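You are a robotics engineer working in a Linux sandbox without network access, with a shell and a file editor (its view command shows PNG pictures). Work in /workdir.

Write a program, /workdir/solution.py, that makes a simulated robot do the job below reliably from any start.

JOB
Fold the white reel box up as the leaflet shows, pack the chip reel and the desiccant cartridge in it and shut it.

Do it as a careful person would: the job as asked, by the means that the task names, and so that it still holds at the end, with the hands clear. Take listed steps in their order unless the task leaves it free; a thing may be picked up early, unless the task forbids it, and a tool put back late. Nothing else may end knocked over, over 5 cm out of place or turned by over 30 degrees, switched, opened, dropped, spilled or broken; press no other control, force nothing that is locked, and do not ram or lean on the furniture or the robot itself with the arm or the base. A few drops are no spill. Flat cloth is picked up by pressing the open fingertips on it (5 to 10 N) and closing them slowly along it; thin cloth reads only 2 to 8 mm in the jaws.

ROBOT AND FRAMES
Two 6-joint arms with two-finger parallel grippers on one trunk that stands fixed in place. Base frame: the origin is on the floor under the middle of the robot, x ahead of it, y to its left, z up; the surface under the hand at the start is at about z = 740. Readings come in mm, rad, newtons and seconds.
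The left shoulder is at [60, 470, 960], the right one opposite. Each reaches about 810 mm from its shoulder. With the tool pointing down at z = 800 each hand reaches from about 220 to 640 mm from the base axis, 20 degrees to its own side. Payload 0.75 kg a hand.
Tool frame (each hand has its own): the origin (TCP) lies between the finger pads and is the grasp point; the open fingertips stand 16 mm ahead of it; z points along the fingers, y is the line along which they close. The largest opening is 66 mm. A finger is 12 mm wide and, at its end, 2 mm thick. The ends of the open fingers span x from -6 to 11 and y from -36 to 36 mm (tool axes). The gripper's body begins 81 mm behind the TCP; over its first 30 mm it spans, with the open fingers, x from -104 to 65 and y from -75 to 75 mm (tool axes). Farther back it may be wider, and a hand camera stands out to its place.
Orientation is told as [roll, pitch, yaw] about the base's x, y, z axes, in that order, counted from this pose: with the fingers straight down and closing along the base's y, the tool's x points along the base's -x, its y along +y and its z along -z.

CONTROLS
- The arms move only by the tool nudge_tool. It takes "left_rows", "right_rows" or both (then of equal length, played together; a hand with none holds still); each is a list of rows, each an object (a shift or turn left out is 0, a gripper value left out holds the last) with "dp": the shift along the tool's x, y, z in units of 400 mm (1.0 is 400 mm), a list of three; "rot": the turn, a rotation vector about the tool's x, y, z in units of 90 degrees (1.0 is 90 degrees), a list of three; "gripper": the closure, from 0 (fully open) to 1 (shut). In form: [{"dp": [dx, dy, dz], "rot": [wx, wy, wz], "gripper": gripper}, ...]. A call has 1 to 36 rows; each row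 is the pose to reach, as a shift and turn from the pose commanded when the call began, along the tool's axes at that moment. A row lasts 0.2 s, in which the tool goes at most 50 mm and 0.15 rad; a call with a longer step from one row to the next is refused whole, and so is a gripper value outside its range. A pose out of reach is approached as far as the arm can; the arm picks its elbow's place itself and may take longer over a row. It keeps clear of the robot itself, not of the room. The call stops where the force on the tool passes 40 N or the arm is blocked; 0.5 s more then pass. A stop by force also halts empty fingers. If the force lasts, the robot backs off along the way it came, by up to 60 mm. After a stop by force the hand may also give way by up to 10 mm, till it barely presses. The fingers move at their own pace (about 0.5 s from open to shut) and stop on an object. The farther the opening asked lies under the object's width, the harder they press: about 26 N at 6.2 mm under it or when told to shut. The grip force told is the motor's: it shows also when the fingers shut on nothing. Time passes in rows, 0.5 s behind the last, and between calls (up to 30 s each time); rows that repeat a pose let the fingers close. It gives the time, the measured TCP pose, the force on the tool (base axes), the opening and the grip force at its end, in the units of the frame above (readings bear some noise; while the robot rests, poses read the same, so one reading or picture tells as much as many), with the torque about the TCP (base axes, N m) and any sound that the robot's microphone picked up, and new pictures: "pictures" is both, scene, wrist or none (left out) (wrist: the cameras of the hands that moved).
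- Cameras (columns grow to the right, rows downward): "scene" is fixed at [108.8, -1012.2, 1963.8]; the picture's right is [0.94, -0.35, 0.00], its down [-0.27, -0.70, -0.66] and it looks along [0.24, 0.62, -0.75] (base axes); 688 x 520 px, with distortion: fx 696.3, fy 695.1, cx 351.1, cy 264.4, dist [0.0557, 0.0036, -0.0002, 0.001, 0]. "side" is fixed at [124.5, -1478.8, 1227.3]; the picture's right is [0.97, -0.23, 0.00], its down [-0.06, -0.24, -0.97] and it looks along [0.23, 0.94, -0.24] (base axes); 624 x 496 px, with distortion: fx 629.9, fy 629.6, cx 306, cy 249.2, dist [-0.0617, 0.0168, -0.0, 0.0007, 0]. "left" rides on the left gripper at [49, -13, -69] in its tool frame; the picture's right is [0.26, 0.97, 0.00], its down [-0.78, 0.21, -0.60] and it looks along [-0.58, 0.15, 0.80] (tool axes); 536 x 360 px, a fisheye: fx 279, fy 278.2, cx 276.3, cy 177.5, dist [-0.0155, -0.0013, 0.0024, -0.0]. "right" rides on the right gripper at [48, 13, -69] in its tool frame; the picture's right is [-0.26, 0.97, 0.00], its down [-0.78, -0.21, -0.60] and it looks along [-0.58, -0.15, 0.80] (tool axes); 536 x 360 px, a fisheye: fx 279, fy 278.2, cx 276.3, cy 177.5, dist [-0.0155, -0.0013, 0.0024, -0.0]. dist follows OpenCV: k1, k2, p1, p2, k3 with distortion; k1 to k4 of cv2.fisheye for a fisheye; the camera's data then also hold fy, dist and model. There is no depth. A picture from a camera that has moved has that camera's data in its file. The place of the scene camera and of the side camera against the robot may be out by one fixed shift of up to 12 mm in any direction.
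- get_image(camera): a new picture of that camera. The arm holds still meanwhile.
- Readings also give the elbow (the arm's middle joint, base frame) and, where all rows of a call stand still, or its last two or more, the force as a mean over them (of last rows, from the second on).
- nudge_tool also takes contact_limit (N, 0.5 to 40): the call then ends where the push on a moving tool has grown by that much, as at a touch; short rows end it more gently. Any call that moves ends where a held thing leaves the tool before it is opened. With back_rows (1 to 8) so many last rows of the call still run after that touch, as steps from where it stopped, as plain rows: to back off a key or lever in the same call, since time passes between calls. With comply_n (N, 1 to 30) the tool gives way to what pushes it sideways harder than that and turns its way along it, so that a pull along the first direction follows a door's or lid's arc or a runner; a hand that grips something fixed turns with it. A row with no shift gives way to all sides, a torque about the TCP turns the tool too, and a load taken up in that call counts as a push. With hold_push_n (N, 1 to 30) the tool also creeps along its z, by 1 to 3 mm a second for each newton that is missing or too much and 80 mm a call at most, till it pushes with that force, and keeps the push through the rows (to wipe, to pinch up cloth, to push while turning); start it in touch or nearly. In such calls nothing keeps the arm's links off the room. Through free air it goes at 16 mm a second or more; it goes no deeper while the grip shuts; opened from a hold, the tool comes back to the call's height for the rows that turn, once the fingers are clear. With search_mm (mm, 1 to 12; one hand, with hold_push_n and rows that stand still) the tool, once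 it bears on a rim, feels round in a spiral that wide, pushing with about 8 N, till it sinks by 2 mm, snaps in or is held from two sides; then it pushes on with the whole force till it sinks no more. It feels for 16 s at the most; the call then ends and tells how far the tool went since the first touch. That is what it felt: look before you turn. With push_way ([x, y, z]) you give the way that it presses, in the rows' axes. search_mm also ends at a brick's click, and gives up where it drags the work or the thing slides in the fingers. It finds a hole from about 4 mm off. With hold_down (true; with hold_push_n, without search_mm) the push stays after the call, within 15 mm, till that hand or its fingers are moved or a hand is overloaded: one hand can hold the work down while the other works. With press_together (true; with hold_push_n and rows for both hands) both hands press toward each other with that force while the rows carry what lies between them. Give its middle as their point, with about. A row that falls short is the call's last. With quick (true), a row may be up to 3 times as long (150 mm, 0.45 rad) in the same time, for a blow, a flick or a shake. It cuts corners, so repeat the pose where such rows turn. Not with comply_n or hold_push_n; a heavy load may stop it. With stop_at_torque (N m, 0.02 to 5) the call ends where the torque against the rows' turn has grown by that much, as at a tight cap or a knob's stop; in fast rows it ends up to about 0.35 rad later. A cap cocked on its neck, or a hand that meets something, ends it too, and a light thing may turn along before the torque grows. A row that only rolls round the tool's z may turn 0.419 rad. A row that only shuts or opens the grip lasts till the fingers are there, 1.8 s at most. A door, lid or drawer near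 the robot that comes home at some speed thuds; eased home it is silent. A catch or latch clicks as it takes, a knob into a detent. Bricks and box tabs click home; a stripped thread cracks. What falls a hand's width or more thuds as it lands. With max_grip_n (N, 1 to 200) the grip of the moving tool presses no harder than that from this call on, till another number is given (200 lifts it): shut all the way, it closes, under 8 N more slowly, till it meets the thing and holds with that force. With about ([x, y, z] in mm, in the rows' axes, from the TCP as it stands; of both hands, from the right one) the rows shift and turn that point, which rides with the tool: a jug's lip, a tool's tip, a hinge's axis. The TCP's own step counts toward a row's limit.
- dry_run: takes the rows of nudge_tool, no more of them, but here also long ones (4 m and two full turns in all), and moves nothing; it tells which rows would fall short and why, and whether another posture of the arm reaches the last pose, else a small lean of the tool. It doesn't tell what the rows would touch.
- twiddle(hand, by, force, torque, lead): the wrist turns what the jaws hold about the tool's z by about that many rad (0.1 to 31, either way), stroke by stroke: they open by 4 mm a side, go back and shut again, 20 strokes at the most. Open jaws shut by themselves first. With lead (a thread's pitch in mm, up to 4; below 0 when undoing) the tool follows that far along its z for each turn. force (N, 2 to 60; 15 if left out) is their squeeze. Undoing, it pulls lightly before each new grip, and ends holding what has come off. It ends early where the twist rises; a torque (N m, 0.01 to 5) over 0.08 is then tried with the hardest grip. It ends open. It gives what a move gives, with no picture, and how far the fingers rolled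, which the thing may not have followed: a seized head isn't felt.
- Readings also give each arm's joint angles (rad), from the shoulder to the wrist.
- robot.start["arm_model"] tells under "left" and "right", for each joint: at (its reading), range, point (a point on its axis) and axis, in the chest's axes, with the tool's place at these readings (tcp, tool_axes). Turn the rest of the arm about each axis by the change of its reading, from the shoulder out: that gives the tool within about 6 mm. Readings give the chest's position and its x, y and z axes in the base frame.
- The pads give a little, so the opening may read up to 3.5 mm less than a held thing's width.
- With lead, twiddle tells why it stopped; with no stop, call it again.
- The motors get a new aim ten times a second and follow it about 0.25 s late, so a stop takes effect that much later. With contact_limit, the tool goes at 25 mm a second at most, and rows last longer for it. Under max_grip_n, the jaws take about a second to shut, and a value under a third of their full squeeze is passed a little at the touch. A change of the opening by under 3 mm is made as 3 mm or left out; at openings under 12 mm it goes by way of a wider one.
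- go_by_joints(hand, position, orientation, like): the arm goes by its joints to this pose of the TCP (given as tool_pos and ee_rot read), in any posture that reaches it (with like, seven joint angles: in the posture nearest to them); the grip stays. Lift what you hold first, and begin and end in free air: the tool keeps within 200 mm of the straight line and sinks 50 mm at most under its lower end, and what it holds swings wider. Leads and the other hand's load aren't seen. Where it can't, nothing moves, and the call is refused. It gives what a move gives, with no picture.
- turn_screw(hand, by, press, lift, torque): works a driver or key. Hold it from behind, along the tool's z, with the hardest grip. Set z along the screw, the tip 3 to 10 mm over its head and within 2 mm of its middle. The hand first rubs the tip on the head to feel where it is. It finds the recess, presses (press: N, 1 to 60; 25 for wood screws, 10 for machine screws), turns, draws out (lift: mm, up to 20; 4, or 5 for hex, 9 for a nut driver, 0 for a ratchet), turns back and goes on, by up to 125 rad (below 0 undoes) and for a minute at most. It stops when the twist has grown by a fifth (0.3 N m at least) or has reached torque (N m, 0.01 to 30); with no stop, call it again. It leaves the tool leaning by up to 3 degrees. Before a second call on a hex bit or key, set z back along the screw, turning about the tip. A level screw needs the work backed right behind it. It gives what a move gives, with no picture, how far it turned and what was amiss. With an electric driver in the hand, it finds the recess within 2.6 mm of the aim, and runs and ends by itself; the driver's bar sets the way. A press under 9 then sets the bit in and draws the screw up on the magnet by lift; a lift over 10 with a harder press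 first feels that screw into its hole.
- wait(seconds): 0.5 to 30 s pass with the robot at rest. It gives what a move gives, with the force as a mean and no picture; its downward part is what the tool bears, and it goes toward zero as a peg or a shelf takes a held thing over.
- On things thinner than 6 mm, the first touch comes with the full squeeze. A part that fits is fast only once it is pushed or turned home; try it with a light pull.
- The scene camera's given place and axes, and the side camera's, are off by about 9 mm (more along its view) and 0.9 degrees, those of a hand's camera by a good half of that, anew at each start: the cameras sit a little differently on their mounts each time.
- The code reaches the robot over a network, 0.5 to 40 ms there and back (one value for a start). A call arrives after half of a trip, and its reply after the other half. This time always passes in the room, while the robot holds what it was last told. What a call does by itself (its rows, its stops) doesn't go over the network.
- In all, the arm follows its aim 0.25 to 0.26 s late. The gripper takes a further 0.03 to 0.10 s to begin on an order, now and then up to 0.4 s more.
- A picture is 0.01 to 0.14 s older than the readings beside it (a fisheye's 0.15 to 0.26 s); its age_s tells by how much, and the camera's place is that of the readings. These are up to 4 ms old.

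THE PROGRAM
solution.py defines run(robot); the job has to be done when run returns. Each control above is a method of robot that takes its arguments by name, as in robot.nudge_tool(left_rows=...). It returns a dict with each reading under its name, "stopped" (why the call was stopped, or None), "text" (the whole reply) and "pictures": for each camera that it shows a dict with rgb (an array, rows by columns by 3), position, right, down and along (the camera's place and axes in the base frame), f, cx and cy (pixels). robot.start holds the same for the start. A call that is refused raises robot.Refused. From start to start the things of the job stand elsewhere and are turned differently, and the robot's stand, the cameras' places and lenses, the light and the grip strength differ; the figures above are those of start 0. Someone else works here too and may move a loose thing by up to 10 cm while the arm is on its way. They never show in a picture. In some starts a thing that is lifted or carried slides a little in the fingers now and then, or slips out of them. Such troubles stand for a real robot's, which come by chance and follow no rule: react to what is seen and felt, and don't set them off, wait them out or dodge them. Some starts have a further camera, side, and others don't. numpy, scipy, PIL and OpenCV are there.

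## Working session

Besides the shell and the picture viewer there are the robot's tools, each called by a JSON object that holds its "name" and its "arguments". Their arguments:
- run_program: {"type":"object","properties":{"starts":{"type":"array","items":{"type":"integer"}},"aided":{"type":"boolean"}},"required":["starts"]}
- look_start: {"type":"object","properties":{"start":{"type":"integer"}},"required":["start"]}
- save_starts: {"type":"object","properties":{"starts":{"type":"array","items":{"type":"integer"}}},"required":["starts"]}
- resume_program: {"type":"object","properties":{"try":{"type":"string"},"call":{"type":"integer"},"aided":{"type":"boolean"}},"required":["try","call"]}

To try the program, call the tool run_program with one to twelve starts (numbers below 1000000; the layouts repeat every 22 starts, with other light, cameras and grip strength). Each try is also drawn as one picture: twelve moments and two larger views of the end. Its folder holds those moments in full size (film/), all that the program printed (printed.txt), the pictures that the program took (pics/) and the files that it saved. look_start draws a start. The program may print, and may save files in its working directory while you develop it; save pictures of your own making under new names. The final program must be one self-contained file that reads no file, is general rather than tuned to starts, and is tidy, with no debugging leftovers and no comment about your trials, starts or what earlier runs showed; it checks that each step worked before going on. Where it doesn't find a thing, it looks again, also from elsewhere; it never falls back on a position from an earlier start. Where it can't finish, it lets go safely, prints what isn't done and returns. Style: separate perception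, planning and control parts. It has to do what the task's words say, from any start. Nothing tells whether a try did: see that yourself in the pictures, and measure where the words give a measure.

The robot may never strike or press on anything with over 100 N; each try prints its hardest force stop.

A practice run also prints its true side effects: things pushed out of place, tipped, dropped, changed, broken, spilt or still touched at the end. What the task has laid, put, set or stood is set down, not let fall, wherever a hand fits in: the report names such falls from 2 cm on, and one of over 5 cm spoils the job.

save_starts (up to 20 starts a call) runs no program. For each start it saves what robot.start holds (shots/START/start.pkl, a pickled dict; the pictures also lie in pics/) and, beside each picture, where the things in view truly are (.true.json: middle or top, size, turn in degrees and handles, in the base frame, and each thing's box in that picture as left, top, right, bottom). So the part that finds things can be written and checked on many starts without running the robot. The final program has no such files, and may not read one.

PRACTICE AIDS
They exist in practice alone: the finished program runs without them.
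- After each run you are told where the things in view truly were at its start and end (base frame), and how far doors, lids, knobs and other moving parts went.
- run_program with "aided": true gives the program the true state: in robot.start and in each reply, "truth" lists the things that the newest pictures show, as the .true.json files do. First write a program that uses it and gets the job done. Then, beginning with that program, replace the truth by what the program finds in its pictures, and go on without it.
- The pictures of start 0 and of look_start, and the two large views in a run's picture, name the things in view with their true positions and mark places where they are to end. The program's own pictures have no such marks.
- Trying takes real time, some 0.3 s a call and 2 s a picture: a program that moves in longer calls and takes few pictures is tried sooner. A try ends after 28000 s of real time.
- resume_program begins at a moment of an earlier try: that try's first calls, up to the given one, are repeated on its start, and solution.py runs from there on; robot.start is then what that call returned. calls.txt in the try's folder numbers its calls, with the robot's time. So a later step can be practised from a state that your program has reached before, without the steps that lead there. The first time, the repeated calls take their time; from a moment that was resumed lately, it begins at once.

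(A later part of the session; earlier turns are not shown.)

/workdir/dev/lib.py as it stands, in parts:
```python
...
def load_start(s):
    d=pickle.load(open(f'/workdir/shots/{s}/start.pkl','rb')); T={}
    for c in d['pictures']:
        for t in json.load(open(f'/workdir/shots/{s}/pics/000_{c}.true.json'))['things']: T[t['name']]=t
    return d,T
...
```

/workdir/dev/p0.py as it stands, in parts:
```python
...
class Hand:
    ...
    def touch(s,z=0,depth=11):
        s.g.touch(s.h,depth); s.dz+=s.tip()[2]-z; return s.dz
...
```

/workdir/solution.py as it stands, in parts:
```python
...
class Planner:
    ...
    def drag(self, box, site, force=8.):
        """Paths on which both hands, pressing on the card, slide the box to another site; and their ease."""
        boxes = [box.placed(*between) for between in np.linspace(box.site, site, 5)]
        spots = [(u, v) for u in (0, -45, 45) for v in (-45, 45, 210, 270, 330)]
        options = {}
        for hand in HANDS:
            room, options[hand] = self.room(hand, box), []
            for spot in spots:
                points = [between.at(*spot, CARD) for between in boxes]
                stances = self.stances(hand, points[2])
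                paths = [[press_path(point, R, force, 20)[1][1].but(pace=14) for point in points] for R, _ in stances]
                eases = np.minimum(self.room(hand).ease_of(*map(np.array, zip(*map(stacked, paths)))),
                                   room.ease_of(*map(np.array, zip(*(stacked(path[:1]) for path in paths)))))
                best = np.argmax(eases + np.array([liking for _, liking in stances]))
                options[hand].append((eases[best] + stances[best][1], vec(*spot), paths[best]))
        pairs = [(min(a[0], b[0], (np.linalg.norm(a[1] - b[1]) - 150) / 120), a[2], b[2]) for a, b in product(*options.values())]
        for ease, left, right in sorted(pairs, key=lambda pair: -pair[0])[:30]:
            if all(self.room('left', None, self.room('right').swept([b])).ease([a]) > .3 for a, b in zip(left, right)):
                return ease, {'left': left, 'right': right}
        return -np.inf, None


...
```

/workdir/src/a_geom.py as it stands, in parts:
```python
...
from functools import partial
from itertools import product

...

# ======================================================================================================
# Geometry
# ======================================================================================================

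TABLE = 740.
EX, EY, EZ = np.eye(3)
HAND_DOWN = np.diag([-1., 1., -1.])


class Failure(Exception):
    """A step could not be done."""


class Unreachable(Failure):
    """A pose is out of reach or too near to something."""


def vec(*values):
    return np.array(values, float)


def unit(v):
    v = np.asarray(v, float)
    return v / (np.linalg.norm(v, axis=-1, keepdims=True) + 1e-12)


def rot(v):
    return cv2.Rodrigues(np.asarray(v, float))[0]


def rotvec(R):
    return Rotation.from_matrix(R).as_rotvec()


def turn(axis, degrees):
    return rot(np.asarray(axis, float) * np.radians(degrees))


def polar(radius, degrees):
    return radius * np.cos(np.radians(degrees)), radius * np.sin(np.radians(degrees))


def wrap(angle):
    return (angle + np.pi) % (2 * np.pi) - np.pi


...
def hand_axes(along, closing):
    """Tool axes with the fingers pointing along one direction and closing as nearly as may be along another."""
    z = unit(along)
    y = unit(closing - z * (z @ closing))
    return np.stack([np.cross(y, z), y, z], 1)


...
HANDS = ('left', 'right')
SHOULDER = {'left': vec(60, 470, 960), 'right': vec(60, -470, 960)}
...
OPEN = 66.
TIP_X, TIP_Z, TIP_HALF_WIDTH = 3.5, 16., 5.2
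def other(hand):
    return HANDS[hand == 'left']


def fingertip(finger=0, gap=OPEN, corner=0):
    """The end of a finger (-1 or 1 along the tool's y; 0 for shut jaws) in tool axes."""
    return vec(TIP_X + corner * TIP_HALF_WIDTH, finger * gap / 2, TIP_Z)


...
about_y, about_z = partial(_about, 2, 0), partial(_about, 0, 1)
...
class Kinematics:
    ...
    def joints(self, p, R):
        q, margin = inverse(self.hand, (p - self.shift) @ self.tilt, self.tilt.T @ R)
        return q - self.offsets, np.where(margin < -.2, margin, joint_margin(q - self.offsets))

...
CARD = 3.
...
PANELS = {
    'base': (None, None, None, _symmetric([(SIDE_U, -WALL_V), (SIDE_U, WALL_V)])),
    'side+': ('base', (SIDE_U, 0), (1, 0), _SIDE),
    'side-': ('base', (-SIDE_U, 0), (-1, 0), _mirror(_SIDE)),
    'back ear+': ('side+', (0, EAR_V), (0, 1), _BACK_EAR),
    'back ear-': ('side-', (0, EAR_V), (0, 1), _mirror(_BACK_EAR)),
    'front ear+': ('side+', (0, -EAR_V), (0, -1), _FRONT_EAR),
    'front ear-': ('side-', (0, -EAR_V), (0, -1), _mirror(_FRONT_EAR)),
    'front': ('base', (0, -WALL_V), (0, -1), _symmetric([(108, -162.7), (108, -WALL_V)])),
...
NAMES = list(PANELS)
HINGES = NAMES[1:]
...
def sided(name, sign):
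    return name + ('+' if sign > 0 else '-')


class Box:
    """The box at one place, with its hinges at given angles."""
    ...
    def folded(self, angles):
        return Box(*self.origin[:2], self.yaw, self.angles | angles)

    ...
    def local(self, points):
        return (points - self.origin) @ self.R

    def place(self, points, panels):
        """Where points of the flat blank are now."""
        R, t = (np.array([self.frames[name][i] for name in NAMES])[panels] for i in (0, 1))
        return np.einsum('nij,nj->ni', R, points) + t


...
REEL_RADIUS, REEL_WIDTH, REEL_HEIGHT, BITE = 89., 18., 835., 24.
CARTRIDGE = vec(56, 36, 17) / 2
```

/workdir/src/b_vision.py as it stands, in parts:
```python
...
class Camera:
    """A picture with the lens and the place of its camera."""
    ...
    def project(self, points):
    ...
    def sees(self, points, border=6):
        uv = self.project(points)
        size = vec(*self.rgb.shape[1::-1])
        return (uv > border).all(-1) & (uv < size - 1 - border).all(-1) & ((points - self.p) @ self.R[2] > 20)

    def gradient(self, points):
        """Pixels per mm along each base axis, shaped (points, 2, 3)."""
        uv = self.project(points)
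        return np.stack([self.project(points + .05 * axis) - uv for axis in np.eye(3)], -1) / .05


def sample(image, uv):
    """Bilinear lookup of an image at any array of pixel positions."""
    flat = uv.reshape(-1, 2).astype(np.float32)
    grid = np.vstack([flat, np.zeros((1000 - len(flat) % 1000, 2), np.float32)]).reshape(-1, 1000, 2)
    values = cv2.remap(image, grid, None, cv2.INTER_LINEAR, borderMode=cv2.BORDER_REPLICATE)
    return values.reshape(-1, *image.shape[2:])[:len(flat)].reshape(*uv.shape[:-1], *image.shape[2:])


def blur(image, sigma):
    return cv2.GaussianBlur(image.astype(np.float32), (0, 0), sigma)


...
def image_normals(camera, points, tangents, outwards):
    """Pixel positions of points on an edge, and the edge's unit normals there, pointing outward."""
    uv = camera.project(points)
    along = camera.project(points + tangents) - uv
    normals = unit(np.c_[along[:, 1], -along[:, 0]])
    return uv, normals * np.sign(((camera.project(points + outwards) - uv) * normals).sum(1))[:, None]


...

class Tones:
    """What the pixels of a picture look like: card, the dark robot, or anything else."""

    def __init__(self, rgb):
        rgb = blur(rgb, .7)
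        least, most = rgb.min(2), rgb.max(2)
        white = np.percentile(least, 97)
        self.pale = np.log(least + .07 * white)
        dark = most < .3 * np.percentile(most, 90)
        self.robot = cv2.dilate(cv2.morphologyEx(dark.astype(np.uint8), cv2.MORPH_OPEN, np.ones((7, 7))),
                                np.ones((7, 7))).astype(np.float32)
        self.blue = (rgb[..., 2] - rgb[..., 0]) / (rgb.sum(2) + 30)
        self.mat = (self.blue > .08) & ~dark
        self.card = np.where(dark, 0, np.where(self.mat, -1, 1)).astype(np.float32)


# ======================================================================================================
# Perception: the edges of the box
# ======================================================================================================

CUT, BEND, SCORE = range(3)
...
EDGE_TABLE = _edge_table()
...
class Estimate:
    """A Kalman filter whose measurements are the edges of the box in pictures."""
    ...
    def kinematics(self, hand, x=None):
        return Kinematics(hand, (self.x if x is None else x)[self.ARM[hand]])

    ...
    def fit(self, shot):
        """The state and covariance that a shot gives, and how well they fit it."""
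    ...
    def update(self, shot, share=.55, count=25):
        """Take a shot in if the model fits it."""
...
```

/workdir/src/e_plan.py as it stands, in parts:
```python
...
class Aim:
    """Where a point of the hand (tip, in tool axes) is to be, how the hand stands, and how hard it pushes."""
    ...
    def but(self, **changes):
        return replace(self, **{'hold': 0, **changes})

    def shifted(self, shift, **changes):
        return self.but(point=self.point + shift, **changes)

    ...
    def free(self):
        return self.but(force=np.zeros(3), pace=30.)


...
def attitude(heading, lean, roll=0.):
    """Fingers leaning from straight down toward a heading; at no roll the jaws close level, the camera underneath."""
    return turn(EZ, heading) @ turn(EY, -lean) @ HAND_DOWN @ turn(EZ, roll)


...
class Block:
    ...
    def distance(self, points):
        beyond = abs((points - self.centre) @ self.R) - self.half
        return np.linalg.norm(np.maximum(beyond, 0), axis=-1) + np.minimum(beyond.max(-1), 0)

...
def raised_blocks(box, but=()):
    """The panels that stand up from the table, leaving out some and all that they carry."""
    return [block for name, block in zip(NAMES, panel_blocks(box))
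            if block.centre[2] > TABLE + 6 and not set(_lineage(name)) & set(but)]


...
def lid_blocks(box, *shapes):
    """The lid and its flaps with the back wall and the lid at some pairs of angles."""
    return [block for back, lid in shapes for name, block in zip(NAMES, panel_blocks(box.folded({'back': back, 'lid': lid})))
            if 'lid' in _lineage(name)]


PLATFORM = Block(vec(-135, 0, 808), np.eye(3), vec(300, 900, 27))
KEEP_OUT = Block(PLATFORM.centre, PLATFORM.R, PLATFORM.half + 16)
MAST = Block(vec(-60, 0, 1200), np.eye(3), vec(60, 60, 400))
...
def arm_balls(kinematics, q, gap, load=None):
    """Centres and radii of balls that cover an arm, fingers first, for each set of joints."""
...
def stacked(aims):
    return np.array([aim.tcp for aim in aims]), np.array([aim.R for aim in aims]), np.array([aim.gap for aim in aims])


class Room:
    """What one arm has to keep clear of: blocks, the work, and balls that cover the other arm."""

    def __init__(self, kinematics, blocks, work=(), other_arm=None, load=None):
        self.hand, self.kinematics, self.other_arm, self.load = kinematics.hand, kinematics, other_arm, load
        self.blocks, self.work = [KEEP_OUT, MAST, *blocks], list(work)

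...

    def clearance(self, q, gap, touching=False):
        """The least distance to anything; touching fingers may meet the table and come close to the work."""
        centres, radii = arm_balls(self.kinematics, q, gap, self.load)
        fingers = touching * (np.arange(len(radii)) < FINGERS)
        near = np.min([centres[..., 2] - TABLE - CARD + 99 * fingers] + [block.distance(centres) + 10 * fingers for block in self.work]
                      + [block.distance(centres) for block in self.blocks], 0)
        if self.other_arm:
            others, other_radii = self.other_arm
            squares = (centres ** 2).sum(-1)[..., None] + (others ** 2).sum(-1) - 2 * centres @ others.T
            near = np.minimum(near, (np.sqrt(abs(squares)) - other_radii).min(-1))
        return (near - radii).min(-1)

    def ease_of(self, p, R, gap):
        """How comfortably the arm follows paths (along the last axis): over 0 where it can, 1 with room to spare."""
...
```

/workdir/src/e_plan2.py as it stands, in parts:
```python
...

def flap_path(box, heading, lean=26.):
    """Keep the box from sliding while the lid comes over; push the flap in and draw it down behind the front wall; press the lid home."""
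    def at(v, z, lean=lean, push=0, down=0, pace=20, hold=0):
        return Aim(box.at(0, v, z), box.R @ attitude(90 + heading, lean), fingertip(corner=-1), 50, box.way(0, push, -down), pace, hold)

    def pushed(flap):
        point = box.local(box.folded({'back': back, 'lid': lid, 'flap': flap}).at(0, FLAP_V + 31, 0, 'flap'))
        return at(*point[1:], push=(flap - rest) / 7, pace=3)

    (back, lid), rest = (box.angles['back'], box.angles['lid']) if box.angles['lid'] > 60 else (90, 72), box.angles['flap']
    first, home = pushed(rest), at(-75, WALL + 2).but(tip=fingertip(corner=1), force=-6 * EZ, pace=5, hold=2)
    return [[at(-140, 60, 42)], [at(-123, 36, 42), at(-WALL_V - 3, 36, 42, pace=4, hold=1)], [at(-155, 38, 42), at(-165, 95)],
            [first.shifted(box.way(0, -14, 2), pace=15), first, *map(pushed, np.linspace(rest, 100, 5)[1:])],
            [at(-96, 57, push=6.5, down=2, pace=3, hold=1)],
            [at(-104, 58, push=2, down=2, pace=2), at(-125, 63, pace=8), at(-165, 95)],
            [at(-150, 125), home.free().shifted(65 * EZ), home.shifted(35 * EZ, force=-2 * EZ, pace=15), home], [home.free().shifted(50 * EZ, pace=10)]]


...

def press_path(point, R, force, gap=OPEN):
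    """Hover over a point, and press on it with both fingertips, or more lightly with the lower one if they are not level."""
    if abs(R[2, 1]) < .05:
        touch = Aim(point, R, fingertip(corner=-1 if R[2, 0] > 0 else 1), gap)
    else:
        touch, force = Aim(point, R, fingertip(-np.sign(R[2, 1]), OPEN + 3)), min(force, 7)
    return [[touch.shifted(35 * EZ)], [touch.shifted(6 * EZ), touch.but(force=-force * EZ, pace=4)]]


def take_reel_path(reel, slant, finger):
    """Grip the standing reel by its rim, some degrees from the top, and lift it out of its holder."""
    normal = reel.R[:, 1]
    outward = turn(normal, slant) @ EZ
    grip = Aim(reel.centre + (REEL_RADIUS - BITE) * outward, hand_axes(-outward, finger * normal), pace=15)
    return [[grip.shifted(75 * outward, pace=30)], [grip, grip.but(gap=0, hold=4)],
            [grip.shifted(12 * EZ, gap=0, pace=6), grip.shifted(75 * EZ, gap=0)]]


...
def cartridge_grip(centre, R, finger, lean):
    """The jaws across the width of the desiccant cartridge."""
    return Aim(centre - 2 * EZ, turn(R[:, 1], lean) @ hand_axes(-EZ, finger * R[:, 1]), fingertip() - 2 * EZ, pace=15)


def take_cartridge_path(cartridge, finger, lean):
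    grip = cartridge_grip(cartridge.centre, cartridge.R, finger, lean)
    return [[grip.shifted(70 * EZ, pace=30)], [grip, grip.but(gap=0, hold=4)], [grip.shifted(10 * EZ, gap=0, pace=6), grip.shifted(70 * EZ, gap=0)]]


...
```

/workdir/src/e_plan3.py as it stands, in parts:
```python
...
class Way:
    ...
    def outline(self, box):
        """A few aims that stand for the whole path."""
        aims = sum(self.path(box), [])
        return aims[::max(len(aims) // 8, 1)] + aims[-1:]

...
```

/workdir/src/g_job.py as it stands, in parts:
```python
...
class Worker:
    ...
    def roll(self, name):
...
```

View /workdir/v/a.png

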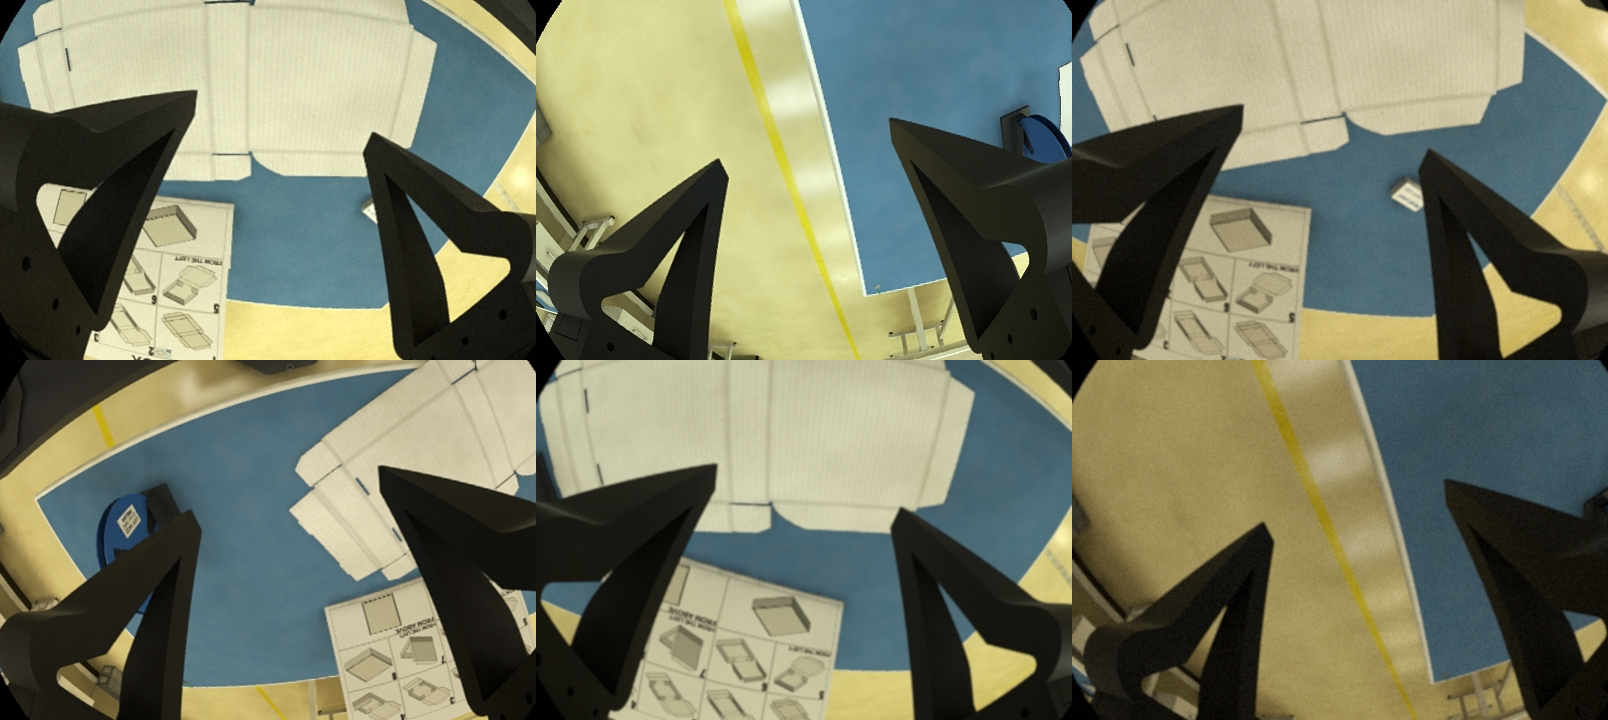

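```bash
cd /workdir && python3 - <<'E'
s=open('src/b_vision.py').read()
a=s.index('class Tones:'); b=s.index('# ======================================================================================================\n# Perception: the edges')
s=s[:a]+'''class Tones:
    """What the pixels of a picture look like. In the maps card, mat and reel, 1 is yes, -1 no, and 0 too dark to tell."""

    def __init__(self, rgb):
        rgb = blur(rgb, .7)
        least, most = rgb.min(2), rgb.max(2)
        white = np.percentile(least, 97)
        self.pale = np.log(least + .07 * white)
        hue = np.log((rgb[..., 2] + 4) / (rgb[..., 1] + 4))
        deep_blue = np.clip((hue - .21) / .06, -1, 1) * np.clip((most - 25) / 15, 0, 1)
        dark = (most < .3 * np.percentile(most, 90)) & (deep_blue < .5)
        self.robot = cv2.dilate(cv2.morphologyEx(dark.astype(np.uint8), cv2.MORPH_OPEN, np.ones((7, 7))),
                                np.ones((7, 7))).astype(np.float32)
        lit = ~dark * np.clip((most / np.percentile(most, 90) - .25) / .15, 0, 1).astype(np.float32)
        self.card = lit * np.clip(np.minimum(-.05 - hue, hue + .38) / .06, -1, 1)
        self.mat = lit * np.clip(np.minimum(hue + .05, .21 - hue) / .06, -1, 1)
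        self.reel = np.where(deep_blue > 0, deep_blue, lit * deep_blue)


'''+s[b:]
s=s.replace('''    def gradient(self, points):''','''    def read(self, image, points):
        """The values of a map of this picture at points of the room; 0 for those out of view."""
        uv = self.project(points)
        return sample(image, uv) * ((uv > 0) & (uv < vec(*image.shape[::-1]) - 1)).all(-1)

    def gradient(self, points):''')
open('src/b_vision.py','w').write(s)
s=open('src/a_geom.py').read()
s=s.rstrip('\n')+'''


def ring(radius, first=0, last=330, count=12):
    return [polar(radius, degrees) for degrees in np.linspace(first, last, count)]


def placed(points, sites):
    """Points of a thing's own frame at one or many sites (x, y, yaw)."""
    return points @ np.swapaxes(about_z(sites[..., 2]), -1, -2) + (sites * vec(1, 1, 0))[..., None, :]


@dataclass
class Shape:
    """How a thing looks: its colour, points on it, points around it, and points whose hull is its outline."""
    tone: str
    core: list
    halo: list
    corners: list = None


def _on_leaflet(up, across):
    return 96 * up, 210 * across, 872 + 132 * up


SHAPES = {
    'reel': Shape('reel', [(x, 0, REEL_HEIGHT + z) for x, z in ring(76, -30, 210, 9) + ring(30, 0, 270, 4)],
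                  [(x, 0, REEL_HEIGHT + z) for x, z in ring(115, -15, 195, 8)],
                  [(x, y, REEL_HEIGHT + z) for x, z in ring(REEL_RADIUS, 0, 354, 60) for y in (-REEL_WIDTH / 2, REEL_WIDTH / 2)]),
    'cartridge': Shape('card', [(x, y, TABLE + 13) for x, y in ring(12, 0, 288, 5)], [(x, y, TABLE + 8) for x, y in ring(56)],
                       [CARTRIDGE * corner + (TABLE + CARTRIDGE[2]) * EZ for corner in product((-1, 1), repeat=3)]),
    'leaflet': Shape('card', [_on_leaflet(*at) for at in product((-.85, -.3, .3, .85), (-.88, -.3, .3, .88))],
                     [_on_leaflet(*at) for at in [*product((-.8, 0, .8), (-1.14, 1.14)), *product((1.16,), (-.7, 0, .7))]]
                     + [(-120, y, TABLE) for y in (-170, -60, 60, 170)], [_on_leaflet(*at) for at in product((-1, 1), repeat=2)]),
}


'''
open('src/a_geom.py','w').write(s)
open('src/c_find.py','w').write('''
# ======================================================================================================
# Perception: finding things in views (pairs of a camera in the base frame and the tones of its picture)
# ======================================================================================================

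def grid(*ranges):
    return np.stack(np.meshgrid(*(np.arange(low, high + step / 2, step) for low, high, step in ranges)), -1).reshape(-1, len(ranges))


def box_shape(box):
    """The box as it is folded now, at any site."""
    box = box.placed(0, 0, 0)
    corners = {name: np.array([box.at(*at, 0, name) for at in PANELS[name][3]]) for name in NAMES}
    hull = cv2.convexHull(np.vstack(list(corners.values()))[:, :2].astype(np.float32))[:, 0]
    halo = [(*(a + (b - a) * t + 24 * unit(b - a) @ [[0, -1], [1, 0]]), TABLE) for a, b in zip(hull, np.roll(hull, -1, 0))
            for t in np.arange(20, np.linalg.norm(b - a), 70) / np.linalg.norm(b - a)]
    core = [point + 22 * unit(points.mean(0) - point) for name, points in corners.items() if name != 'top'
            for point in points[np.linspace(0, len(points), 4, endpoint=False).astype(int)]]
    return Shape('card', core, halo)


def likely_sites(views, shape, sites, count=1):
    """The sites where a shape has its colour on it and not around it; best first, and apart from each other."""
    merit = 0
    for camera, tones in views:
        tone = blur(getattr(tones, shape.tone), 1.5)
        core, halo = (camera.read(tone, placed(np.array(points), sites)).mean(1) for points in (shape.core, shape.halo))
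        merit = merit + core - halo - abs(core + halo) / 2
    best = []
    for _ in range(count):
        best.append(sites[np.argmax(merit)])
        merit[(np.linalg.norm((sites - best[-1])[:, :2], axis=1) < 60) & (abs(wrap(sites[:, 2] - best[-1][2])) < .5)] = -np.inf
    return best


def silhouette(camera, shape, site, count=60):
    """Points of a shape's own frame that are on its outline in a view, and the outline's normals in the picture."""
    own = np.array(shape.corners)
    points = placed(own, site)
    sight = (points - camera.p) @ hand_axes(points.mean(0) - camera.p, camera.R[0])
    hull = cv2.convexHull((sight[:, :2] / sight[:, 2:]).astype(np.float32), returnPoints=False)[:, 0]
    loop = own[np.r_[hull, hull[0]]]
    gone = np.r_[0, np.cumsum(np.linalg.norm(np.diff(loop, axis=0), axis=1))]
    here, ahead = (np.stack([np.interp((np.arange(count) + lead) * gone[-1] / count, gone, axis) for axis in loop.T], 1) for lead in (.5, .6))
    at = placed(here, site)
    return here, image_normals(camera, at, placed(ahead, site) - at, .1 * (at - points.mean(0)))[1]


def fit_site(views, shape, site, spread):
    """Lay a shape's outline on the views; gives the site, and how much of the outline shows in each view (-1 to 1)."""
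    rng, prior, scatter = np.random.default_rng(0), site, np.diag(spread)
    for slack in np.geomspace(spread[0] / 2, .7, 7):
        trials = np.vstack([site, site + rng.standard_normal((400, 3)) @ scatter])
        steps = []
        for camera, tones in views:
            own, normals = silhouette(camera, shape, site)
            width = max(slack * camera.f[0] / np.linalg.norm(placed(own, site).mean(0) - camera.p), 1.)
            tone, uv = blur(getattr(tones, shape.tone), width * .7), camera.project(placed(own, trials))
            steps.append(((sample(tone, uv - 1.3 * width * normals) - sample(tone, uv + 1.3 * width * normals))
                          * camera.sees(placed(own, site), 3)).mean(1) / 2)
        best = trials[np.argsort((((trials - prior) / spread) ** 2).sum(1) / 200 - np.sum(steps, 0))[:25]]
        site, scatter = best[:8].mean(0), 1.4 * np.linalg.cholesky(np.cov(best.T) + np.diag(spread / 50) ** 2).T
    return site, np.array(steps)[:, 0]


def find_thing(views, name):
    """Look for a thing all over the table."""
    sites, spread = {'reel': (grid((230, 790, 20), (-720, 720, 20), (0, 2.8, np.pi / 8)), vec(14, 14, .25)),
                     'cartridge': (grid((200, 790, 8), (-720, 720, 8), (0, 0, 1)), vec(10, 10, .9)),
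                     'leaflet': (grid((560, 1040, 20), (-560, 560, 25), (-.9, .9, .15)), vec(20, 20, .12))}[name]
    fits = [fit_site(views, SHAPES[name], site, spread) for site in likely_sites(views, SHAPES[name], sites, 3)]
    return max(fits, key=lambda fit: fit[1].sum())


def find_table_edge(views):
    """The near border of the mat: its x at y = 0, and its slope."""
    lines, ys = grid((140, 420, 4), (-.2, .2, .01)), np.arange(-600, 601, 25.)
    points = np.stack(np.broadcast_arrays(lines[:, :1] + lines[:, 1:] * ys, ys, TABLE), -1)
    step = sum(camera.read(tones.mat, points + offset * EX).sum(1) * np.sign(offset) for camera, tones in views for offset in (-22, -7, 7, 22))
    return lines[np.argmax(step)]

''')
E
cat > dev/f2.py <<'E'
import os; os.environ['OMP_NUM_THREADS']=os.environ['OPENBLAS_NUM_THREADS']='1'
exec(open('/workdir/dev/lib.py').read())
def one(s):
    d,T=load_start(s); views=[(Camera(p),Tones(p['rgb'])) for p in d['pictures'].values()]; t0=time.time(); o='%2d'%s; out={}
    for n,k,per in (('reel','chip reel',180),('cartridge','desiccant cartridge',180),('leaflet','box leaflet',360)):
        site,q=find_thing(views,n); out[n]=site
        if n!='leaflet': t=T[k]; o+=' %s %3.0f,%3.0f,%3.0f q%.2f'%(n[:2],*(site[:2]-t['centre'][:2]),(np.degrees(site[2])-t['yaw']+90)%180-90,q.max())
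        else: o+=' le %.0f,%.0f,%.0f q%.2f'%(*site[:2],np.degrees(site[2]),q.max())
    t=T['white reel box']; c=likely_sites(views,box_shape(Box(0,0,0)),grid((250,650,25),(-450,450,25),(-3.1,3.1,np.pi/18)),4)
    e=[np.linalg.norm(x[:2]-t['centre'][:2])+abs(np.degrees(wrap(x[2]-np.radians(t['yaw']))))*3 for x in c]; out['edge']=find_table_edge(views)
    return o+' box#%d %.0f edge %.0f %.2f t%.0f'%(np.argmin(e),min(e),*out['edge'],time.time()-t0),out
from multiprocessing import Pool
with Pool(2) as p: R=p.map(one,range(22))
print('\n'.join(r[0] for r in R)); pickle.dump([r[1] for r in R],open('/workdir/v/found.pkl','wb'))
E
python3 dev/f2.py
```

```text
 0 re   7, 18,  1 q0.56 ca  92,-271,-56 q0.28 le 728,-34,13 q0.26 box#1 29 edge 220 0.00 t2
 1 re   5,  5,  4 q0.36 ca  -4,  7, -0 q0.71 le 751,-147,14 q0.26 box#0 24 edge 216 0.01 t2
 2 re  16,  4, -0 q0.32 ca  -2,-19, 10 q0.35 le 738,132,7 q0.24 box#0 25 edge 272 0.00 t2
 3 re  -2,-19, -2 q0.56 ca   3,-12, -2 q0.67 le 802,-53,2 q0.24 box#1 34 edge 256 -0.01 t2
 4 re  15,-12,  0 q0.61 ca  18,-11, -3 q0.72 le 714,-2,-2 q0.23 box#1 29 edge 224 0.00 t2
 5 re  15,  8,  8 q0.36 ca  11, 22,  4 q0.67 le 789,78,5 q0.32 box#0 36 edge 264 -0.02 t2
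 6 re  12, 20, -0 q0.60 ca  12,-17, -1 q0.69 le 766,-118,1 q0.20 box#0 28 edge 276 0.00 t2
 7 re  -5,  7, -2 q0.42 ca   2, 22, -2 q0.69 le 794,-215,23 q0.26 box#0 21 edge 256 0.01 t2
 8 re   4,  8,  2 q0.31 ca -14,  4,  6 q0.34 le 774,42,4 q0.20 box#0 23 edge 312 -0.02 t2
 9 re   4,-15,  9 q0.44 ca 151,-133,-70 q0.24 le 708,-3,-9 q0.28 box#0 25 edge 208 0.00 t2
10 re   6, 48, -4 q0.39 ca   1, 47,-57 q0.47 le 786,-47,-14 q0.30 box#0 47 edge 272 -0.01 t2
11 re  -8, 13,  0 q0.51 ca   3, 17,-79 q0.36 le 753,100,-4 q0.28 box#0 28 edge 248 0.01 t2
12 re   1, -2, -0 q0.49 ca  11, -3, -5 q0.61 le 708,33,11 q0.33 box#1 16 edge 220 0.01 t2
13 re  -4,  4,  5 q0.41 ca  14,-10, -1 q0.53 le 765,202,-0 q0.22 box#0 35 edge 232 0.00 t2
14 re  -6,-41, -3 q0.49 ca  -2,-28,-87 q0.32 le 706,-41,5 q0.21 box#0 37 edge 200 0.01 t2
15 re  10,-12, -2 q0.54 ca -76,-683,-79 q0.30 le 777,80,0 q0.24 box#0 14 edge 276 0.01 t2
16 re  -1,-12,-12 q0.36 ca -17,-20,  1 q0.51 le 845,-26,5 q0.36 box#0 36 edge 312 -0.03 t2
17 re  -3, 12,  7 q0.58 ca   6, -4, -1 q0.67 le 755,107,-6 q0.33 box#0 26 edge 268 0.01 t2
18 re   5,  3,  1 q0.38 ca   2,-16, -7 q0.60 le 725,51,8 q0.23 box#1 55 edge 220 0.00 t2
19 re   2, 13,  0 q0.53 ca  -1,-17, -1 q0.70 le 773,8,-9 q0.20 box#1 30 edge 260 -0.01 t2
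20 re  21,  7, -2 q0.52 ca  53, 31, -2 q0.68 le 787,-157,-10 q0.42 box#0 45 edge 268 -0.03 t2
21 re   3,  8,  0 q0.50 ca  -9,-22,-20 q0.38 le 766,105,9 q0.23 box#1 30 edge 260 -0.01 t2
```

```bash
cd /workdir && cp -r src /tmp/src_old && cat > src/e_plan3.py <<'E'
# ======================================================================================================
# Planning: the steps, and the ways to do each
# ======================================================================================================

FINGER_CHOICES, SWINGS = (1, -1), (0, -12, 12, -24, 24)
WALLS = ('side+', 'side-', 'front')

# Sites (x, y, degrees) around which both arms reach the tray, the lid, or a box that is nearly shut
TRAY_HOME, LID_HOME, SHUT_HOME = (410, -10, -12), (405, -130, -4), (400, -10, 0)


@dataclass
class Way:
    """One way to do a step: its path for a box, how much it is liked, where (u, v) the other hand may pin the box,
    and where the hand needs the table under it."""
    path: partial
    liking: float = 0.
    pins: list = ()
    feet: list = ()

    def outline(self, box):
        """A few poses that stand for the whole path."""
        aims = sum(self.path(box), [])
        return stacked([aims[i] for i in np.linspace(0, len(aims) - 1, 10).round().astype(int)])

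    def __getitem__(self, key):
        return self.path.keywords[key]


@dataclass
class Step:
    """The ways to do a step and the panels that they touch. The other hand either takes one of the helpers' ways,
    or pins the box with some force (u, v, z) and opening. Sweep gives the blocks that the card moves through."""
    ways: list
    touches: tuple
    home: tuple = TRAY_HOME
    pin_force: tuple = (0, 0, -15)
    pin_gap: float = OPEN
    helpers: list = ()
    sweep: partial = None
    hands: tuple = HANDS


def sign_of(name):
    return -1 if name.endswith('-') else 1


def roll_step(name):
    """Give a side a first bend, by lifting the blank at the opposite edge."""
    s = sign_of(name)
    ways = [Way(partial(roll_path, name=sided('side', -s), along=along, finger=finger, swing=swing), -abs(swing) / 100,
                [(s * 137, np.clip(along + shift, -70, 70)) for shift in (0, -40, 40)], [(-s * 166, along)])
            for along, finger, swing in product((-85, -40, 0, 40, 85), FINGER_CHOICES, SWINGS)]
    return Step(ways, (sided('side', -s),), pin_force=(-3.5 * s, 0, -15), sweep=partial(tipped_blocks, pinned=name, degrees=36))


def tilt_step(name):
    """Give a panel a first bend, by tipping the box about its crease."""
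    s, kind = sign_of(name), name.rstrip('+-')
    walls, alongs, pins, top, share, gap, home = {
        'side': ([sided('side', -s)], (-70, 0, 70), [(s * 137, v) for v in (0, -60, 60)], 45, 1, OPEN, TRAY_HOME),
        'front': (['side+', 'side-'], (20, 60), [(u, -142) for u in (0, -50, 50)], 42, 1, 20, TRAY_HOME),
        'wing': ([sided('side', -s)], (-20, 60), [(s * 128, v) for v in (270, 240, 310)], 45, 1, 30, LID_HOME),
        'flap': (['front'], (-50, 0, 50), [(u, 402) for u in (0, -50, 50)], 45, .5, 30, LID_HOME)}[kind]
    ways = [Way(partial(tilt_path, name=wall, along=along, finger=finger, swing=swing, pinned=name, top=top, share=share), -abs(swing) / 200, pins)
            for wall, along, finger, swing in product(walls, alongs, FINGER_CHOICES, (0, -15, 15, -30, 30))]
    return Step(ways, tuple(walls), home, (0, 0, -8), gap, sweep=partial(tipped_blocks, pinned=name, degrees=top))


def fold_step(name, final):
    s, kind = sign_of(name), name.rstrip('+-')
    places = {'side': [(v, [(-s * u, np.clip(v, -65, 65)) for u in (20, 60)]) for v in (-85, -40, 0, 40, 85)],
              'wing': [(v, [(-s * u, max(v - back, 200)) for back in (0, 50) for u in (0, 50)]) for v in (230, 280, 330)],
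              'flap': [(u, [(u, v) for v in (280, 250, 225)]) for u in (-55, 0, 55)]}[kind]
    ways = [Way(partial(fold_path, name=name, along=along, finger=finger, swing=swing, final=final, lean=lean),
                -abs(swing) / 100 + (lean - 14) / 40, pins)
            for (along, pins), finger, swing, lean in product(places, FINGER_CHOICES, SWINGS, (8, 14))]
    return Step(ways, (name,), TRAY_HOME if kind == 'side' else LID_HOME, (*3 * vec(*PANELS[name][2]), -14))


def ear_step(name):
    ways = [Way(partial(ear_path, name=name, heading=heading, lean=lean, finger=finger), -lean / 50,
                [(0, -PANELS[name][2][1] * v) for v in (20, 55)])
            for (heading, lean), finger in product([(0, 0), *product(range(0, 360, 45), (10, 20))], FINGER_CHOICES)]
    return Step(ways, (PANELS[name][0],), pin_force=(0, 0, -10))


def front_step(path, brace):
    ways = [Way(partial(path, finger=finger, swing=swing), -abs(swing) / 100, [(u, v) for v in (40, 10) for u in (0, -40, 40)])
            for finger, swing in product(FINGER_CHOICES, SWINGS)]
    return Step(ways, ('front', 'front ear+', 'front ear-'), pin_force=(0, brace, -15))


def raise_step():
    ways = [Way(partial(raise_path, along=along, finger=finger, swing=swing), -abs(swing) / 150, [(along, v) for v in (-40, -65)])
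            for along, finger, swing in product((-40, 0, 40), FINGER_CHOICES, SWINGS)]
    return Step(ways, ('back',), LID_HOME, (0, 0, -9), sweep=lambda box: lid_blocks(box, (25, 5), (55, 10), (90, 0), (90, 26)))


def lay_step(name, hand):
    if name == 'reel':
        ways = [Way(partial(lay_reel_path, heading=heading, finger=finger)) for heading, finger in product((45, 135), FINGER_CHOICES)]
    else:
        ways = [Way(partial(lay_cartridge_path, heading=heading, finger=finger, lean=lean), -abs(lean) / 100)
                for heading, finger, lean in product(range(0, 180, 30), FINGER_CHOICES, (0, -15, 15))]
    return Step(ways, WALLS, SHUT_HOME, hands=(hand,))


def shut_step():
    return Step([Way(partial(flap_path, lean=lean), -abs(lean - 26) / 60) for lean in (18, 26, 36)], tuple(HINGES), SHUT_HOME,
                helpers=[Way(partial(shut_path, finger=finger, swing=swing), -abs(swing) / 100) for finger, swing in product(FINGER_CHOICES, SWINGS)],
                sweep=lambda box: lid_blocks(box, (60, 10), (90, 20), (90, 50)))


def carry_step(walls, site):
    return Step([Way(partial(carry_path, name=wall, along=along, finger=finger, swing=swing, site=site), -abs(swing) / 200 - abs(along) / 400)
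                 for wall, along, finger, swing in product(walls, (-60, 0, 60), FINGER_CHOICES, (0, -20, 20, -40, 40))], walls)


# ======================================================================================================
# Planning: which hand does a step and how, what the other hand does, and where the box has to stand
# ======================================================================================================

@dataclass
class Plan:
    """The helper gives the other hand's path for a box."""
    ease: float = -np.inf
    hand: str = None
    way: Way = None
    helper: partial = None


def thing_blocks(name, site):
    """The room that a thing takes up."""
    R = about_z(site[2])
    parts = {'reel': [((0, 0, REEL_HEIGHT), R, (90, 10, 90)), ((0, 0, TABLE), R, (62, 35, 42))], 'holder': [((0, 0, TABLE), R, (62, 35, 42))],
             'cartridge': [((0, 0, TABLE), R, CARTRIDGE * vec(1, 1, 2))], 'leaflet': [((0, 0, 872), R @ turn(EY, -54), (166, 212, 5))]}
    return [Block(placed(vec(*centre)[None], site)[0], axes, vec(*half)) for centre, axes, half in parts[name]]


class Stances:
    """Attitudes for one hand at some points of the table, and how much each is liked; those at the first points more."""
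    ANGLES = grid((-75, 75, 25), (6, 46, 10), (0, 270, 90))
    ATTITUDES = np.array([attitude(*angles) for angles in ANGLES])
    LIKING = -abs(ANGLES[:, 0]) / 500 - abs(ANGLES[:, 1] - 15) / 200 - ANGLES[:, 2] % 180 / 250

    def __init__(self, hand, points):
        outward = np.arctan2(*(points - SHOULDER[hand]).T[1::-1])
        self.R = (about_z(outward)[:, None] @ self.ATTITUDES).reshape(-1, 3, 3)
        self.index = np.repeat(np.arange(len(points)), len(self.ANGLES))
        self.points, self.liking = points[self.index], np.tile(self.LIKING, len(points)) - .07 * self.index

    def presses(self, gap, shifts):
        """For each attitude, the poses that press at some shifts from its point."""
        tips, gaps = pressing_tip(self.R, gap)
        p = (self.points - np.einsum('nij,nj->ni', self.R, tips))[:, None] + shifts
        return p, np.broadcast_to(self.R[:, None], (*p.shape, 3)), np.broadcast_to(gaps[:, None], p.shape[:2])


class Planner:
    """Knows the things on the table (name: site) and its near edge, and chooses among the ways to do a step."""
    FAIR, GOOD = .25, .5

    def __init__(self, estimate):
        self.estimate, self.things, self.edge = estimate, {}, vec(300, 0)

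    def blocks(self, but=None):
        return [block for name, site in self.things.items() if name != but for block in thing_blocks(name, site)]

    def room(self, hand, box, touches=(), but=None):
        return Room(self.estimate.kinematics(hand), self.blocks(but), raised_blocks(box, touches))

    def support(self, points):
        """How far points lie within the table's edge."""
        return points[..., 0] - self.edge[0] - self.edge[1] * points[..., 1]

    def space(self, points):
        """How far sets of points keep from the robot's platform and the things."""
        return np.min([block.distance(points).min(-1) for block in (PLATFORM, *self.blocks())], 0)

    def plan(self, box, step):
        return self._plan(box, step, self._outlines(box, step.ways))

    @staticmethod
    def _outlines(box, ways):
        p, R, gap = map(np.array, zip(*(way.outline(box) for way in ways)))
        return box.local(p), box.R.T @ R, gap

    def _plan(self, box, step, outlines, least=-.3):
        swept = step.sweep(box) if step.sweep else []
        limit = min((self.space(np.vstack([block.points() for block in swept])) - 3) / 15, 1) if swept else 1
        if limit < least:
            return Plan()
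        p, R, gap = outlines[0] @ box.R.T + box.origin, box.R @ outlines[1], outlines[2]
        rooms = {hand: self.room(hand, box, step.touches) for hand in step.hands}
        rated = [(ease, hand, i) for hand in step.hands for i, ease in enumerate(np.minimum(rooms[hand].ease_of(p, R, gap), limit))
                 if ease > least and all(self.support(box.at(*foot)) > 0 for foot in step.ways[i].feet)]
        best, merit, known = Plan(), -np.inf, {}
        for ease, hand, i in sorted(rated, key=lambda r: -r[0] - step.ways[r[2]].liking)[:25]:
            way, helper = step.ways[i], None
            if ease + way.liking > merit and (way.pins or step.helpers):
                arm = rooms[hand].swept(p[i], R[i], gap[i])
                helper_ease, helper = self._helper(other(hand), box, step, arm) if step.helpers else \
                    self._pin(other(hand), box, step, way.pins, swept, arm, known)
                ease = min(ease, helper_ease)
            if ease + way.liking > merit and ease > least:
                best, merit = Plan(ease, hand, way, helper), ease + way.liking
        return best

    def _helper(self, hand, box, step, arm):
        room = self.room(hand, box, step.touches).beside(arm)
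        eases = room.ease_of(*map(np.array, zip(*(way.outline(box) for way in step.helpers))))
        best = np.argmax(eases + [way.liking for way in step.helpers])
        return eases[best], step.helpers[best].path

    def _pin(self, hand, box, step, spots, swept, arm, known):
        """The most comfortable way to press on one of some spots beside the other arm, and its ease."""
        key = hand, tuple(spots)
        if key not in known:
            room, stances = self.room(hand, box), Stances(hand, np.array([box.at(*spot, CARD) for spot in spots]))
            room.blocks += swept
            poses = stances.presses(step.pin_gap, np.outer((35, 0), EZ))
            known[key] = room, stances, poses, np.where(self.support(stances.points) > 0, room.ease_of(*poses), -np.inf)
        room, stances, poses, alone = known[key]
        chosen = np.argsort(-alone - stances.liking)[:60]
        eases = np.minimum(alone[chosen], room.beside(arm).ease_of(*(part[chosen, 1:] for part in poses)))
        best = np.argmax(eases + stances.liking[chosen])
        return 1.5 * eases[best], partial(pin_path, spot=spots[stances.index[chosen[best]]], R=stances.R[chosen[best]],
                                          force=step.pin_force, gap=step.pin_gap)

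    def free_sites(self, box, home):
        """Sites to which the box can slide straight from here, the nearest to a home first."""
        home = vec(*home[:2], np.radians(home[2]))
        if np.cos(box.yaw) < 0:
            home = vec(home[0], -home[1], np.pi - home[2])
        home[2] = box.yaw + wrap(home[2] - box.yaw)
        sites = home + grid((-72, 108, 18), (-175, 175, 25), (-.5, .75, .125))
        apart = lambda site: np.linalg.norm((sites - site) * vec(1.6, 1, 250), axis=1)
        sites = sites[np.argsort(apart(home) + .4 * apart(box.site))]
        rim = box.placed(0, 0, 0).place(np.c_[EDGE_TABLE[::4, :2], np.zeros(len(EDGE_TABLE[::4]))], EDGE_TABLE[::4, 4].astype(int))
        now = self.space(placed(rim, box.site))
        for site in sites[self.support(sites) > 75]:
            if self.space(placed(rim, site)) > 18 and self.space(placed(rim, np.linspace(box.site, site, 8))).min() > min(now - 1, 12):
                yield site

    def site_for(self, box, step):
        """A site where the step is easier than here, if there is one."""
        outlines = self._outlines(box, step.ways)
        best, ease = None, max(self._plan(box, step, outlines).ease + .1, -.1)
        for tried, site in enumerate(islice(self.free_sites(box, step.home), 500)):
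            if ease > self.GOOD - tried / 1000:
                break
            plan = self._plan(box.placed(*site), step, outlines, ease)
            if plan.way:
                best, ease = site, plan.ease
        return best

    def drag(self, box, site):
        """Paths on which both hands, pressing on the card, slide the box to another site; and their ease."""
        spots = np.array([(u, v, CARD) for u in (0, -55, 55) for v in (-135, -45, 45, 135, 210, 270, 330)])
        tracks = np.array([[box.placed(*between).at(*spot) for between in np.linspace(box.site, site, 5)] for spot in spots])
        tracks = tracks[self.support(tracks).min(1) > 10]
        options = {}
        for hand in HANDS:
            room, stances = self.room(hand, box), Stances(hand, tracks[:, 2])
            eases = room.ease_of(*stances.presses(20, (tracks - tracks[:, 2:3])[stances.index])).reshape(len(tracks), -1) + Stances.LIKING
            options[hand] = [(row.max(), drag_path(track, R[row.argmax()]))
                             for row, track, R in zip(eases, tracks, stances.R.reshape(len(tracks), -1, 3, 3))]
        pairs = [(min(a[0], b[0], (np.linalg.norm(a[1][0].point - b[1][0].point) - 150) / 150), a[1], b[1]) for a, b in product(*options.values())]
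        for ease, left, right in sorted(pairs, key=lambda pair: -pair[0])[:30]:
            if all(self.room('left', box).beside(self.room('right', box).swept(*stacked([b]))).ease([a]) > min(ease, .3) - .01 for a, b in zip(left, right)):
                return ease, {'left': left, 'right': right}
        return -np.inf, None

    def take(self, box, name):
        """The best way to take a thing; its path is made from the thing's site."""
        ways = [Way(partial(take_reel_path, slant=slant, finger=finger), -abs(slant) / 100)
                for slant, finger in product((0, -15, 15, -30, 30), FINGER_CHOICES)] if name == 'reel' else \
            [Way(partial(take_cartridge_path, finger=finger, lean=lean), -abs(lean) / 100) for finger, lean in product(FINGER_CHOICES, (0, -15, 15))]
        outlines = [np.array(part) for part in zip(*(way.outline(self.things[name]) for way in ways))]
        plans = [Plan(ease, hand, way) for hand in HANDS for way, ease in zip(ways, self.room(hand, box, but=name).ease_of(*outlines))]
        return max(plans, key=lambda plan: plan.ease + plan.way.liking)

E
python3 - <<'E'
s=open('/workdir/src/e_plan2.py').read()
a=s.index('def press_path'); b=s.index('def take_reel_path')
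s=s[:a]+'''def pressing_tip(R, gap):
    """The point of the hand that presses on the table, and the opening: both fingertips if they are level, else the lower one."""
    level = abs(R[..., 2, 1]) < .05
    tip = fingertip() + np.where(level[..., None], -np.sign(R[..., 2, :1]) * TIP_HALF_WIDTH * EX, -np.sign(R[..., 2, 1:2]) * (OPEN + 3) / 2 * EY)
    return tip, np.where(level, gap, OPEN)


def press_aim(point, R, force, gap):
    """A single fingertip presses more lightly."""
    tip, gap = pressing_tip(R, gap)
    return Aim(point, R, tip, float(gap), force * (min(1, 7 / -force[2]) if tip[1] else 1), 4)


def pin_path(box, spot, R, force, gap):
    press = press_aim(box.at(*spot, CARD), R, box.way(*force), gap)
    return [[press.free().shifted(35 * EZ)], [press.free().shifted(6 * EZ), press.but(force=-5 * EZ, hold=1)], [press]]


def drag_path(track, R):
    ahead = np.gradient(track, axis=0)
    return [press_aim(point, R, 5 * way / max(np.linalg.norm(way), 4) - 12 * EZ, 20) for point, way in zip(track, ahead)]


'''+s[b:]
s=s.replace('''def take_reel_path(reel, slant, finger):''','def take_reel_path(site, slant, finger):').replace("    normal = reel.R[:, 1]\n","    normal = about_z(site[2]) @ EY\n").replace("Aim(reel.centre + (REEL","Aim(vec(*site[:2], REEL_HEIGHT) + (REEL")
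s=s.replace("def take_cartridge_path(cartridge, finger, lean):\n    grip = cartridge_grip(cartridge.centre, cartridge.R, finger, lean)","def take_cartridge_path(site, finger, lean):\n    grip = cartridge_grip(vec(*site[:2], TABLE + CARTRIDGE[2]), about_z(site[2]), finger, lean)")
s=s.replace("def flap_path(box, heading, lean=26.):","def flap_path(box, lean):").replace("attitude(90 + heading, lean)","attitude(90, lean)")
open('/workdir/src/e_plan2.py','w').write(s)
s=open('/workdir/src/e_plan.py').read()
a=s.index('    def __init__(self, kinematics, blocks'); b=s.index('    def clearance(')
s=s[:a]+'''    def __init__(self, kinematics, blocks, work):
        self.hand, self.kinematics, self.other_arm, self.load = kinematics.hand, kinematics, None, None
        self.blocks, self.work = [KEEP_OUT, MAST, *blocks], work

    def beside(self, other_arm, load=None):
        room = copy.copy(self)
        room.other_arm, room.load = other_arm, load
        return room

    def swept(self, p, R, gap):
        """Balls that cover the arm at all of these poses."""
        centres, radii = arm_balls(self.kinematics, self.kinematics.joints(p, R)[0], gap)
        return centres.reshape(-1, 3), np.tile(radii, len(p))

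'''+s[b:]
open('/workdir/src/e_plan.py','w').write(s)
s=open('/workdir/src/a_geom.py').read()
s=s.replace("from itertools import product","from itertools import islice, product")
open('/workdir/src/a_geom.py','w').write(s)
E
cat > dev/grid.py <<'E'
import os; os.environ['OMP_NUM_THREADS']=os.environ['OPENBLAS_NUM_THREADS']='1'
exec(open('/workdir/dev/lib.py').read())
FOUND=pickle.load(open('/workdir/v/found.pkl','rb'))
def layout(n):
    _,T=load_start(n); pl=Planner(Estimate()); f=lambda t:vec(*t['centre'][:2],np.radians(t['yaw']))
    pl.things.update(reel=f(T['chip reel']),cartridge=f(T['desiccant cartridge']),leaflet=FOUND[n]['leaflet']); pl.edge=FOUND[n]['edge']
    return pl,Box(*f(T['white reel box']))
def chain(box):
    a,b=('side+','side-') if np.cos(box.yaw)>0 else ('side-','side+')
    S=[('r',roll_step(a),{a:9}),('f',fold_step(a,148),{a:90}),('t',tilt_step(b),{b:9}),('f',fold_step(b,148),{b:90})]
    S+=[('e',ear_step(n),{n:85}) for n in HINGES if 'ear' in n]
    S+=[('T',tilt_step('front'),{'front':9}),('c',front_step(curl_path,-2),{'front':48,'top':38,'inner':2}),('k',front_step(tuck_path,3),{'front':90,'top':82,'inner':97})]
    for n,e in (('wing+',90),('wing-',90),('flap',62)): S+=[('t'+n[-1],tilt_step(n),{n:9}),('f'+n[-1],fold_step(n,140 if e>70 else 118),{n:e})]
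    return S+[('R',raise_step(),{'back':36,'lid':8}),('reel',None,{}),('cartridge',None,{}),('S',shut_step(),{})]
def one(n):
    pl,box=layout(n); t=time.time(); o='%2d'%n
    for tag,step,after in chain(box):
        if step is None:
            p=pl.take(box,tag); o+=' take%s%.1f'%(p.hand[0],p.ease); step=lay_step(tag,p.hand)
        e=pl.plan(box,step).ease
        if e<pl.FAIR:
            s=pl.site_for(box,step)
            if s is not None:
                walls=tuple(w for w in WALLS if box.angles[w]>70); c=pl.plan(box,carry_step(walls,s)).ease if walls else pl.drag(box,s)[0]
                box=box.placed(*s); e=pl.plan(box,step).ease; o+=' [%d,%d,%d%s]'%(*s[:2],np.degrees(s[2]),'' if c>.1 else '!%.1f'%c)
        if e<pl.FAIR: o+=' %s:%.2f'%(tag,e)
        else: o+=' '+tag[:2]
        if tag in pl.things: site=pl.things.pop(tag); tag=='reel' and pl.things.update(holder=site)
        box=box.folded(after)
    return o+' %.0fs'%(time.time()-t)
if __name__=='__main__':
    from multiprocessing import Pool
    with Pool(2) as p:
        for r in p.imap(one,eval(sys.argv[1])): print(r,flush=True)
E
timeout 550 python3 dev/grid.py "[17,0,2,13]"
```

```text
17 r f t [428,-10,-12] f e e e e T [392,-35,-19] c k t+ [387,-130,-3] f+ t- f- tp fp R taker1.0 re takel1.0 [400,-10,0] ca S 6s
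 0 [428,-10,9] r [392,-60,-4] f [410,-60,2] t [428,-10,9] f e e e e [410,40,9] T [374,-60,-4] c k t+ [405,-130,3] f+ t- [423,-155,-4] f-:0.24 tp fp R taker1.0 re takel1.0 [400,-10,0] ca S 13s
 2 [446,40,9] r f t f e e e e T [464,-10,30] c k [405,-105,-3] t+ f+ t- f- [405,-80,-3] tp [387,-105,3] fp R taker1.0 re takel1.0 [400,-10,0] ca S 17s
13 [446,185,163] r:0.16 [374,135,170] f [428,160,163] t f:0.08 e [392,135,163] e e e T:-inf c k [405,205,176] t+ [405,205,184] f+ t- [405,205,176] f- tp fp [351,255,184] R taker1.0 [400,60,215] reel:0.19 takel1.0 ca [400,10,180] S 18s
```

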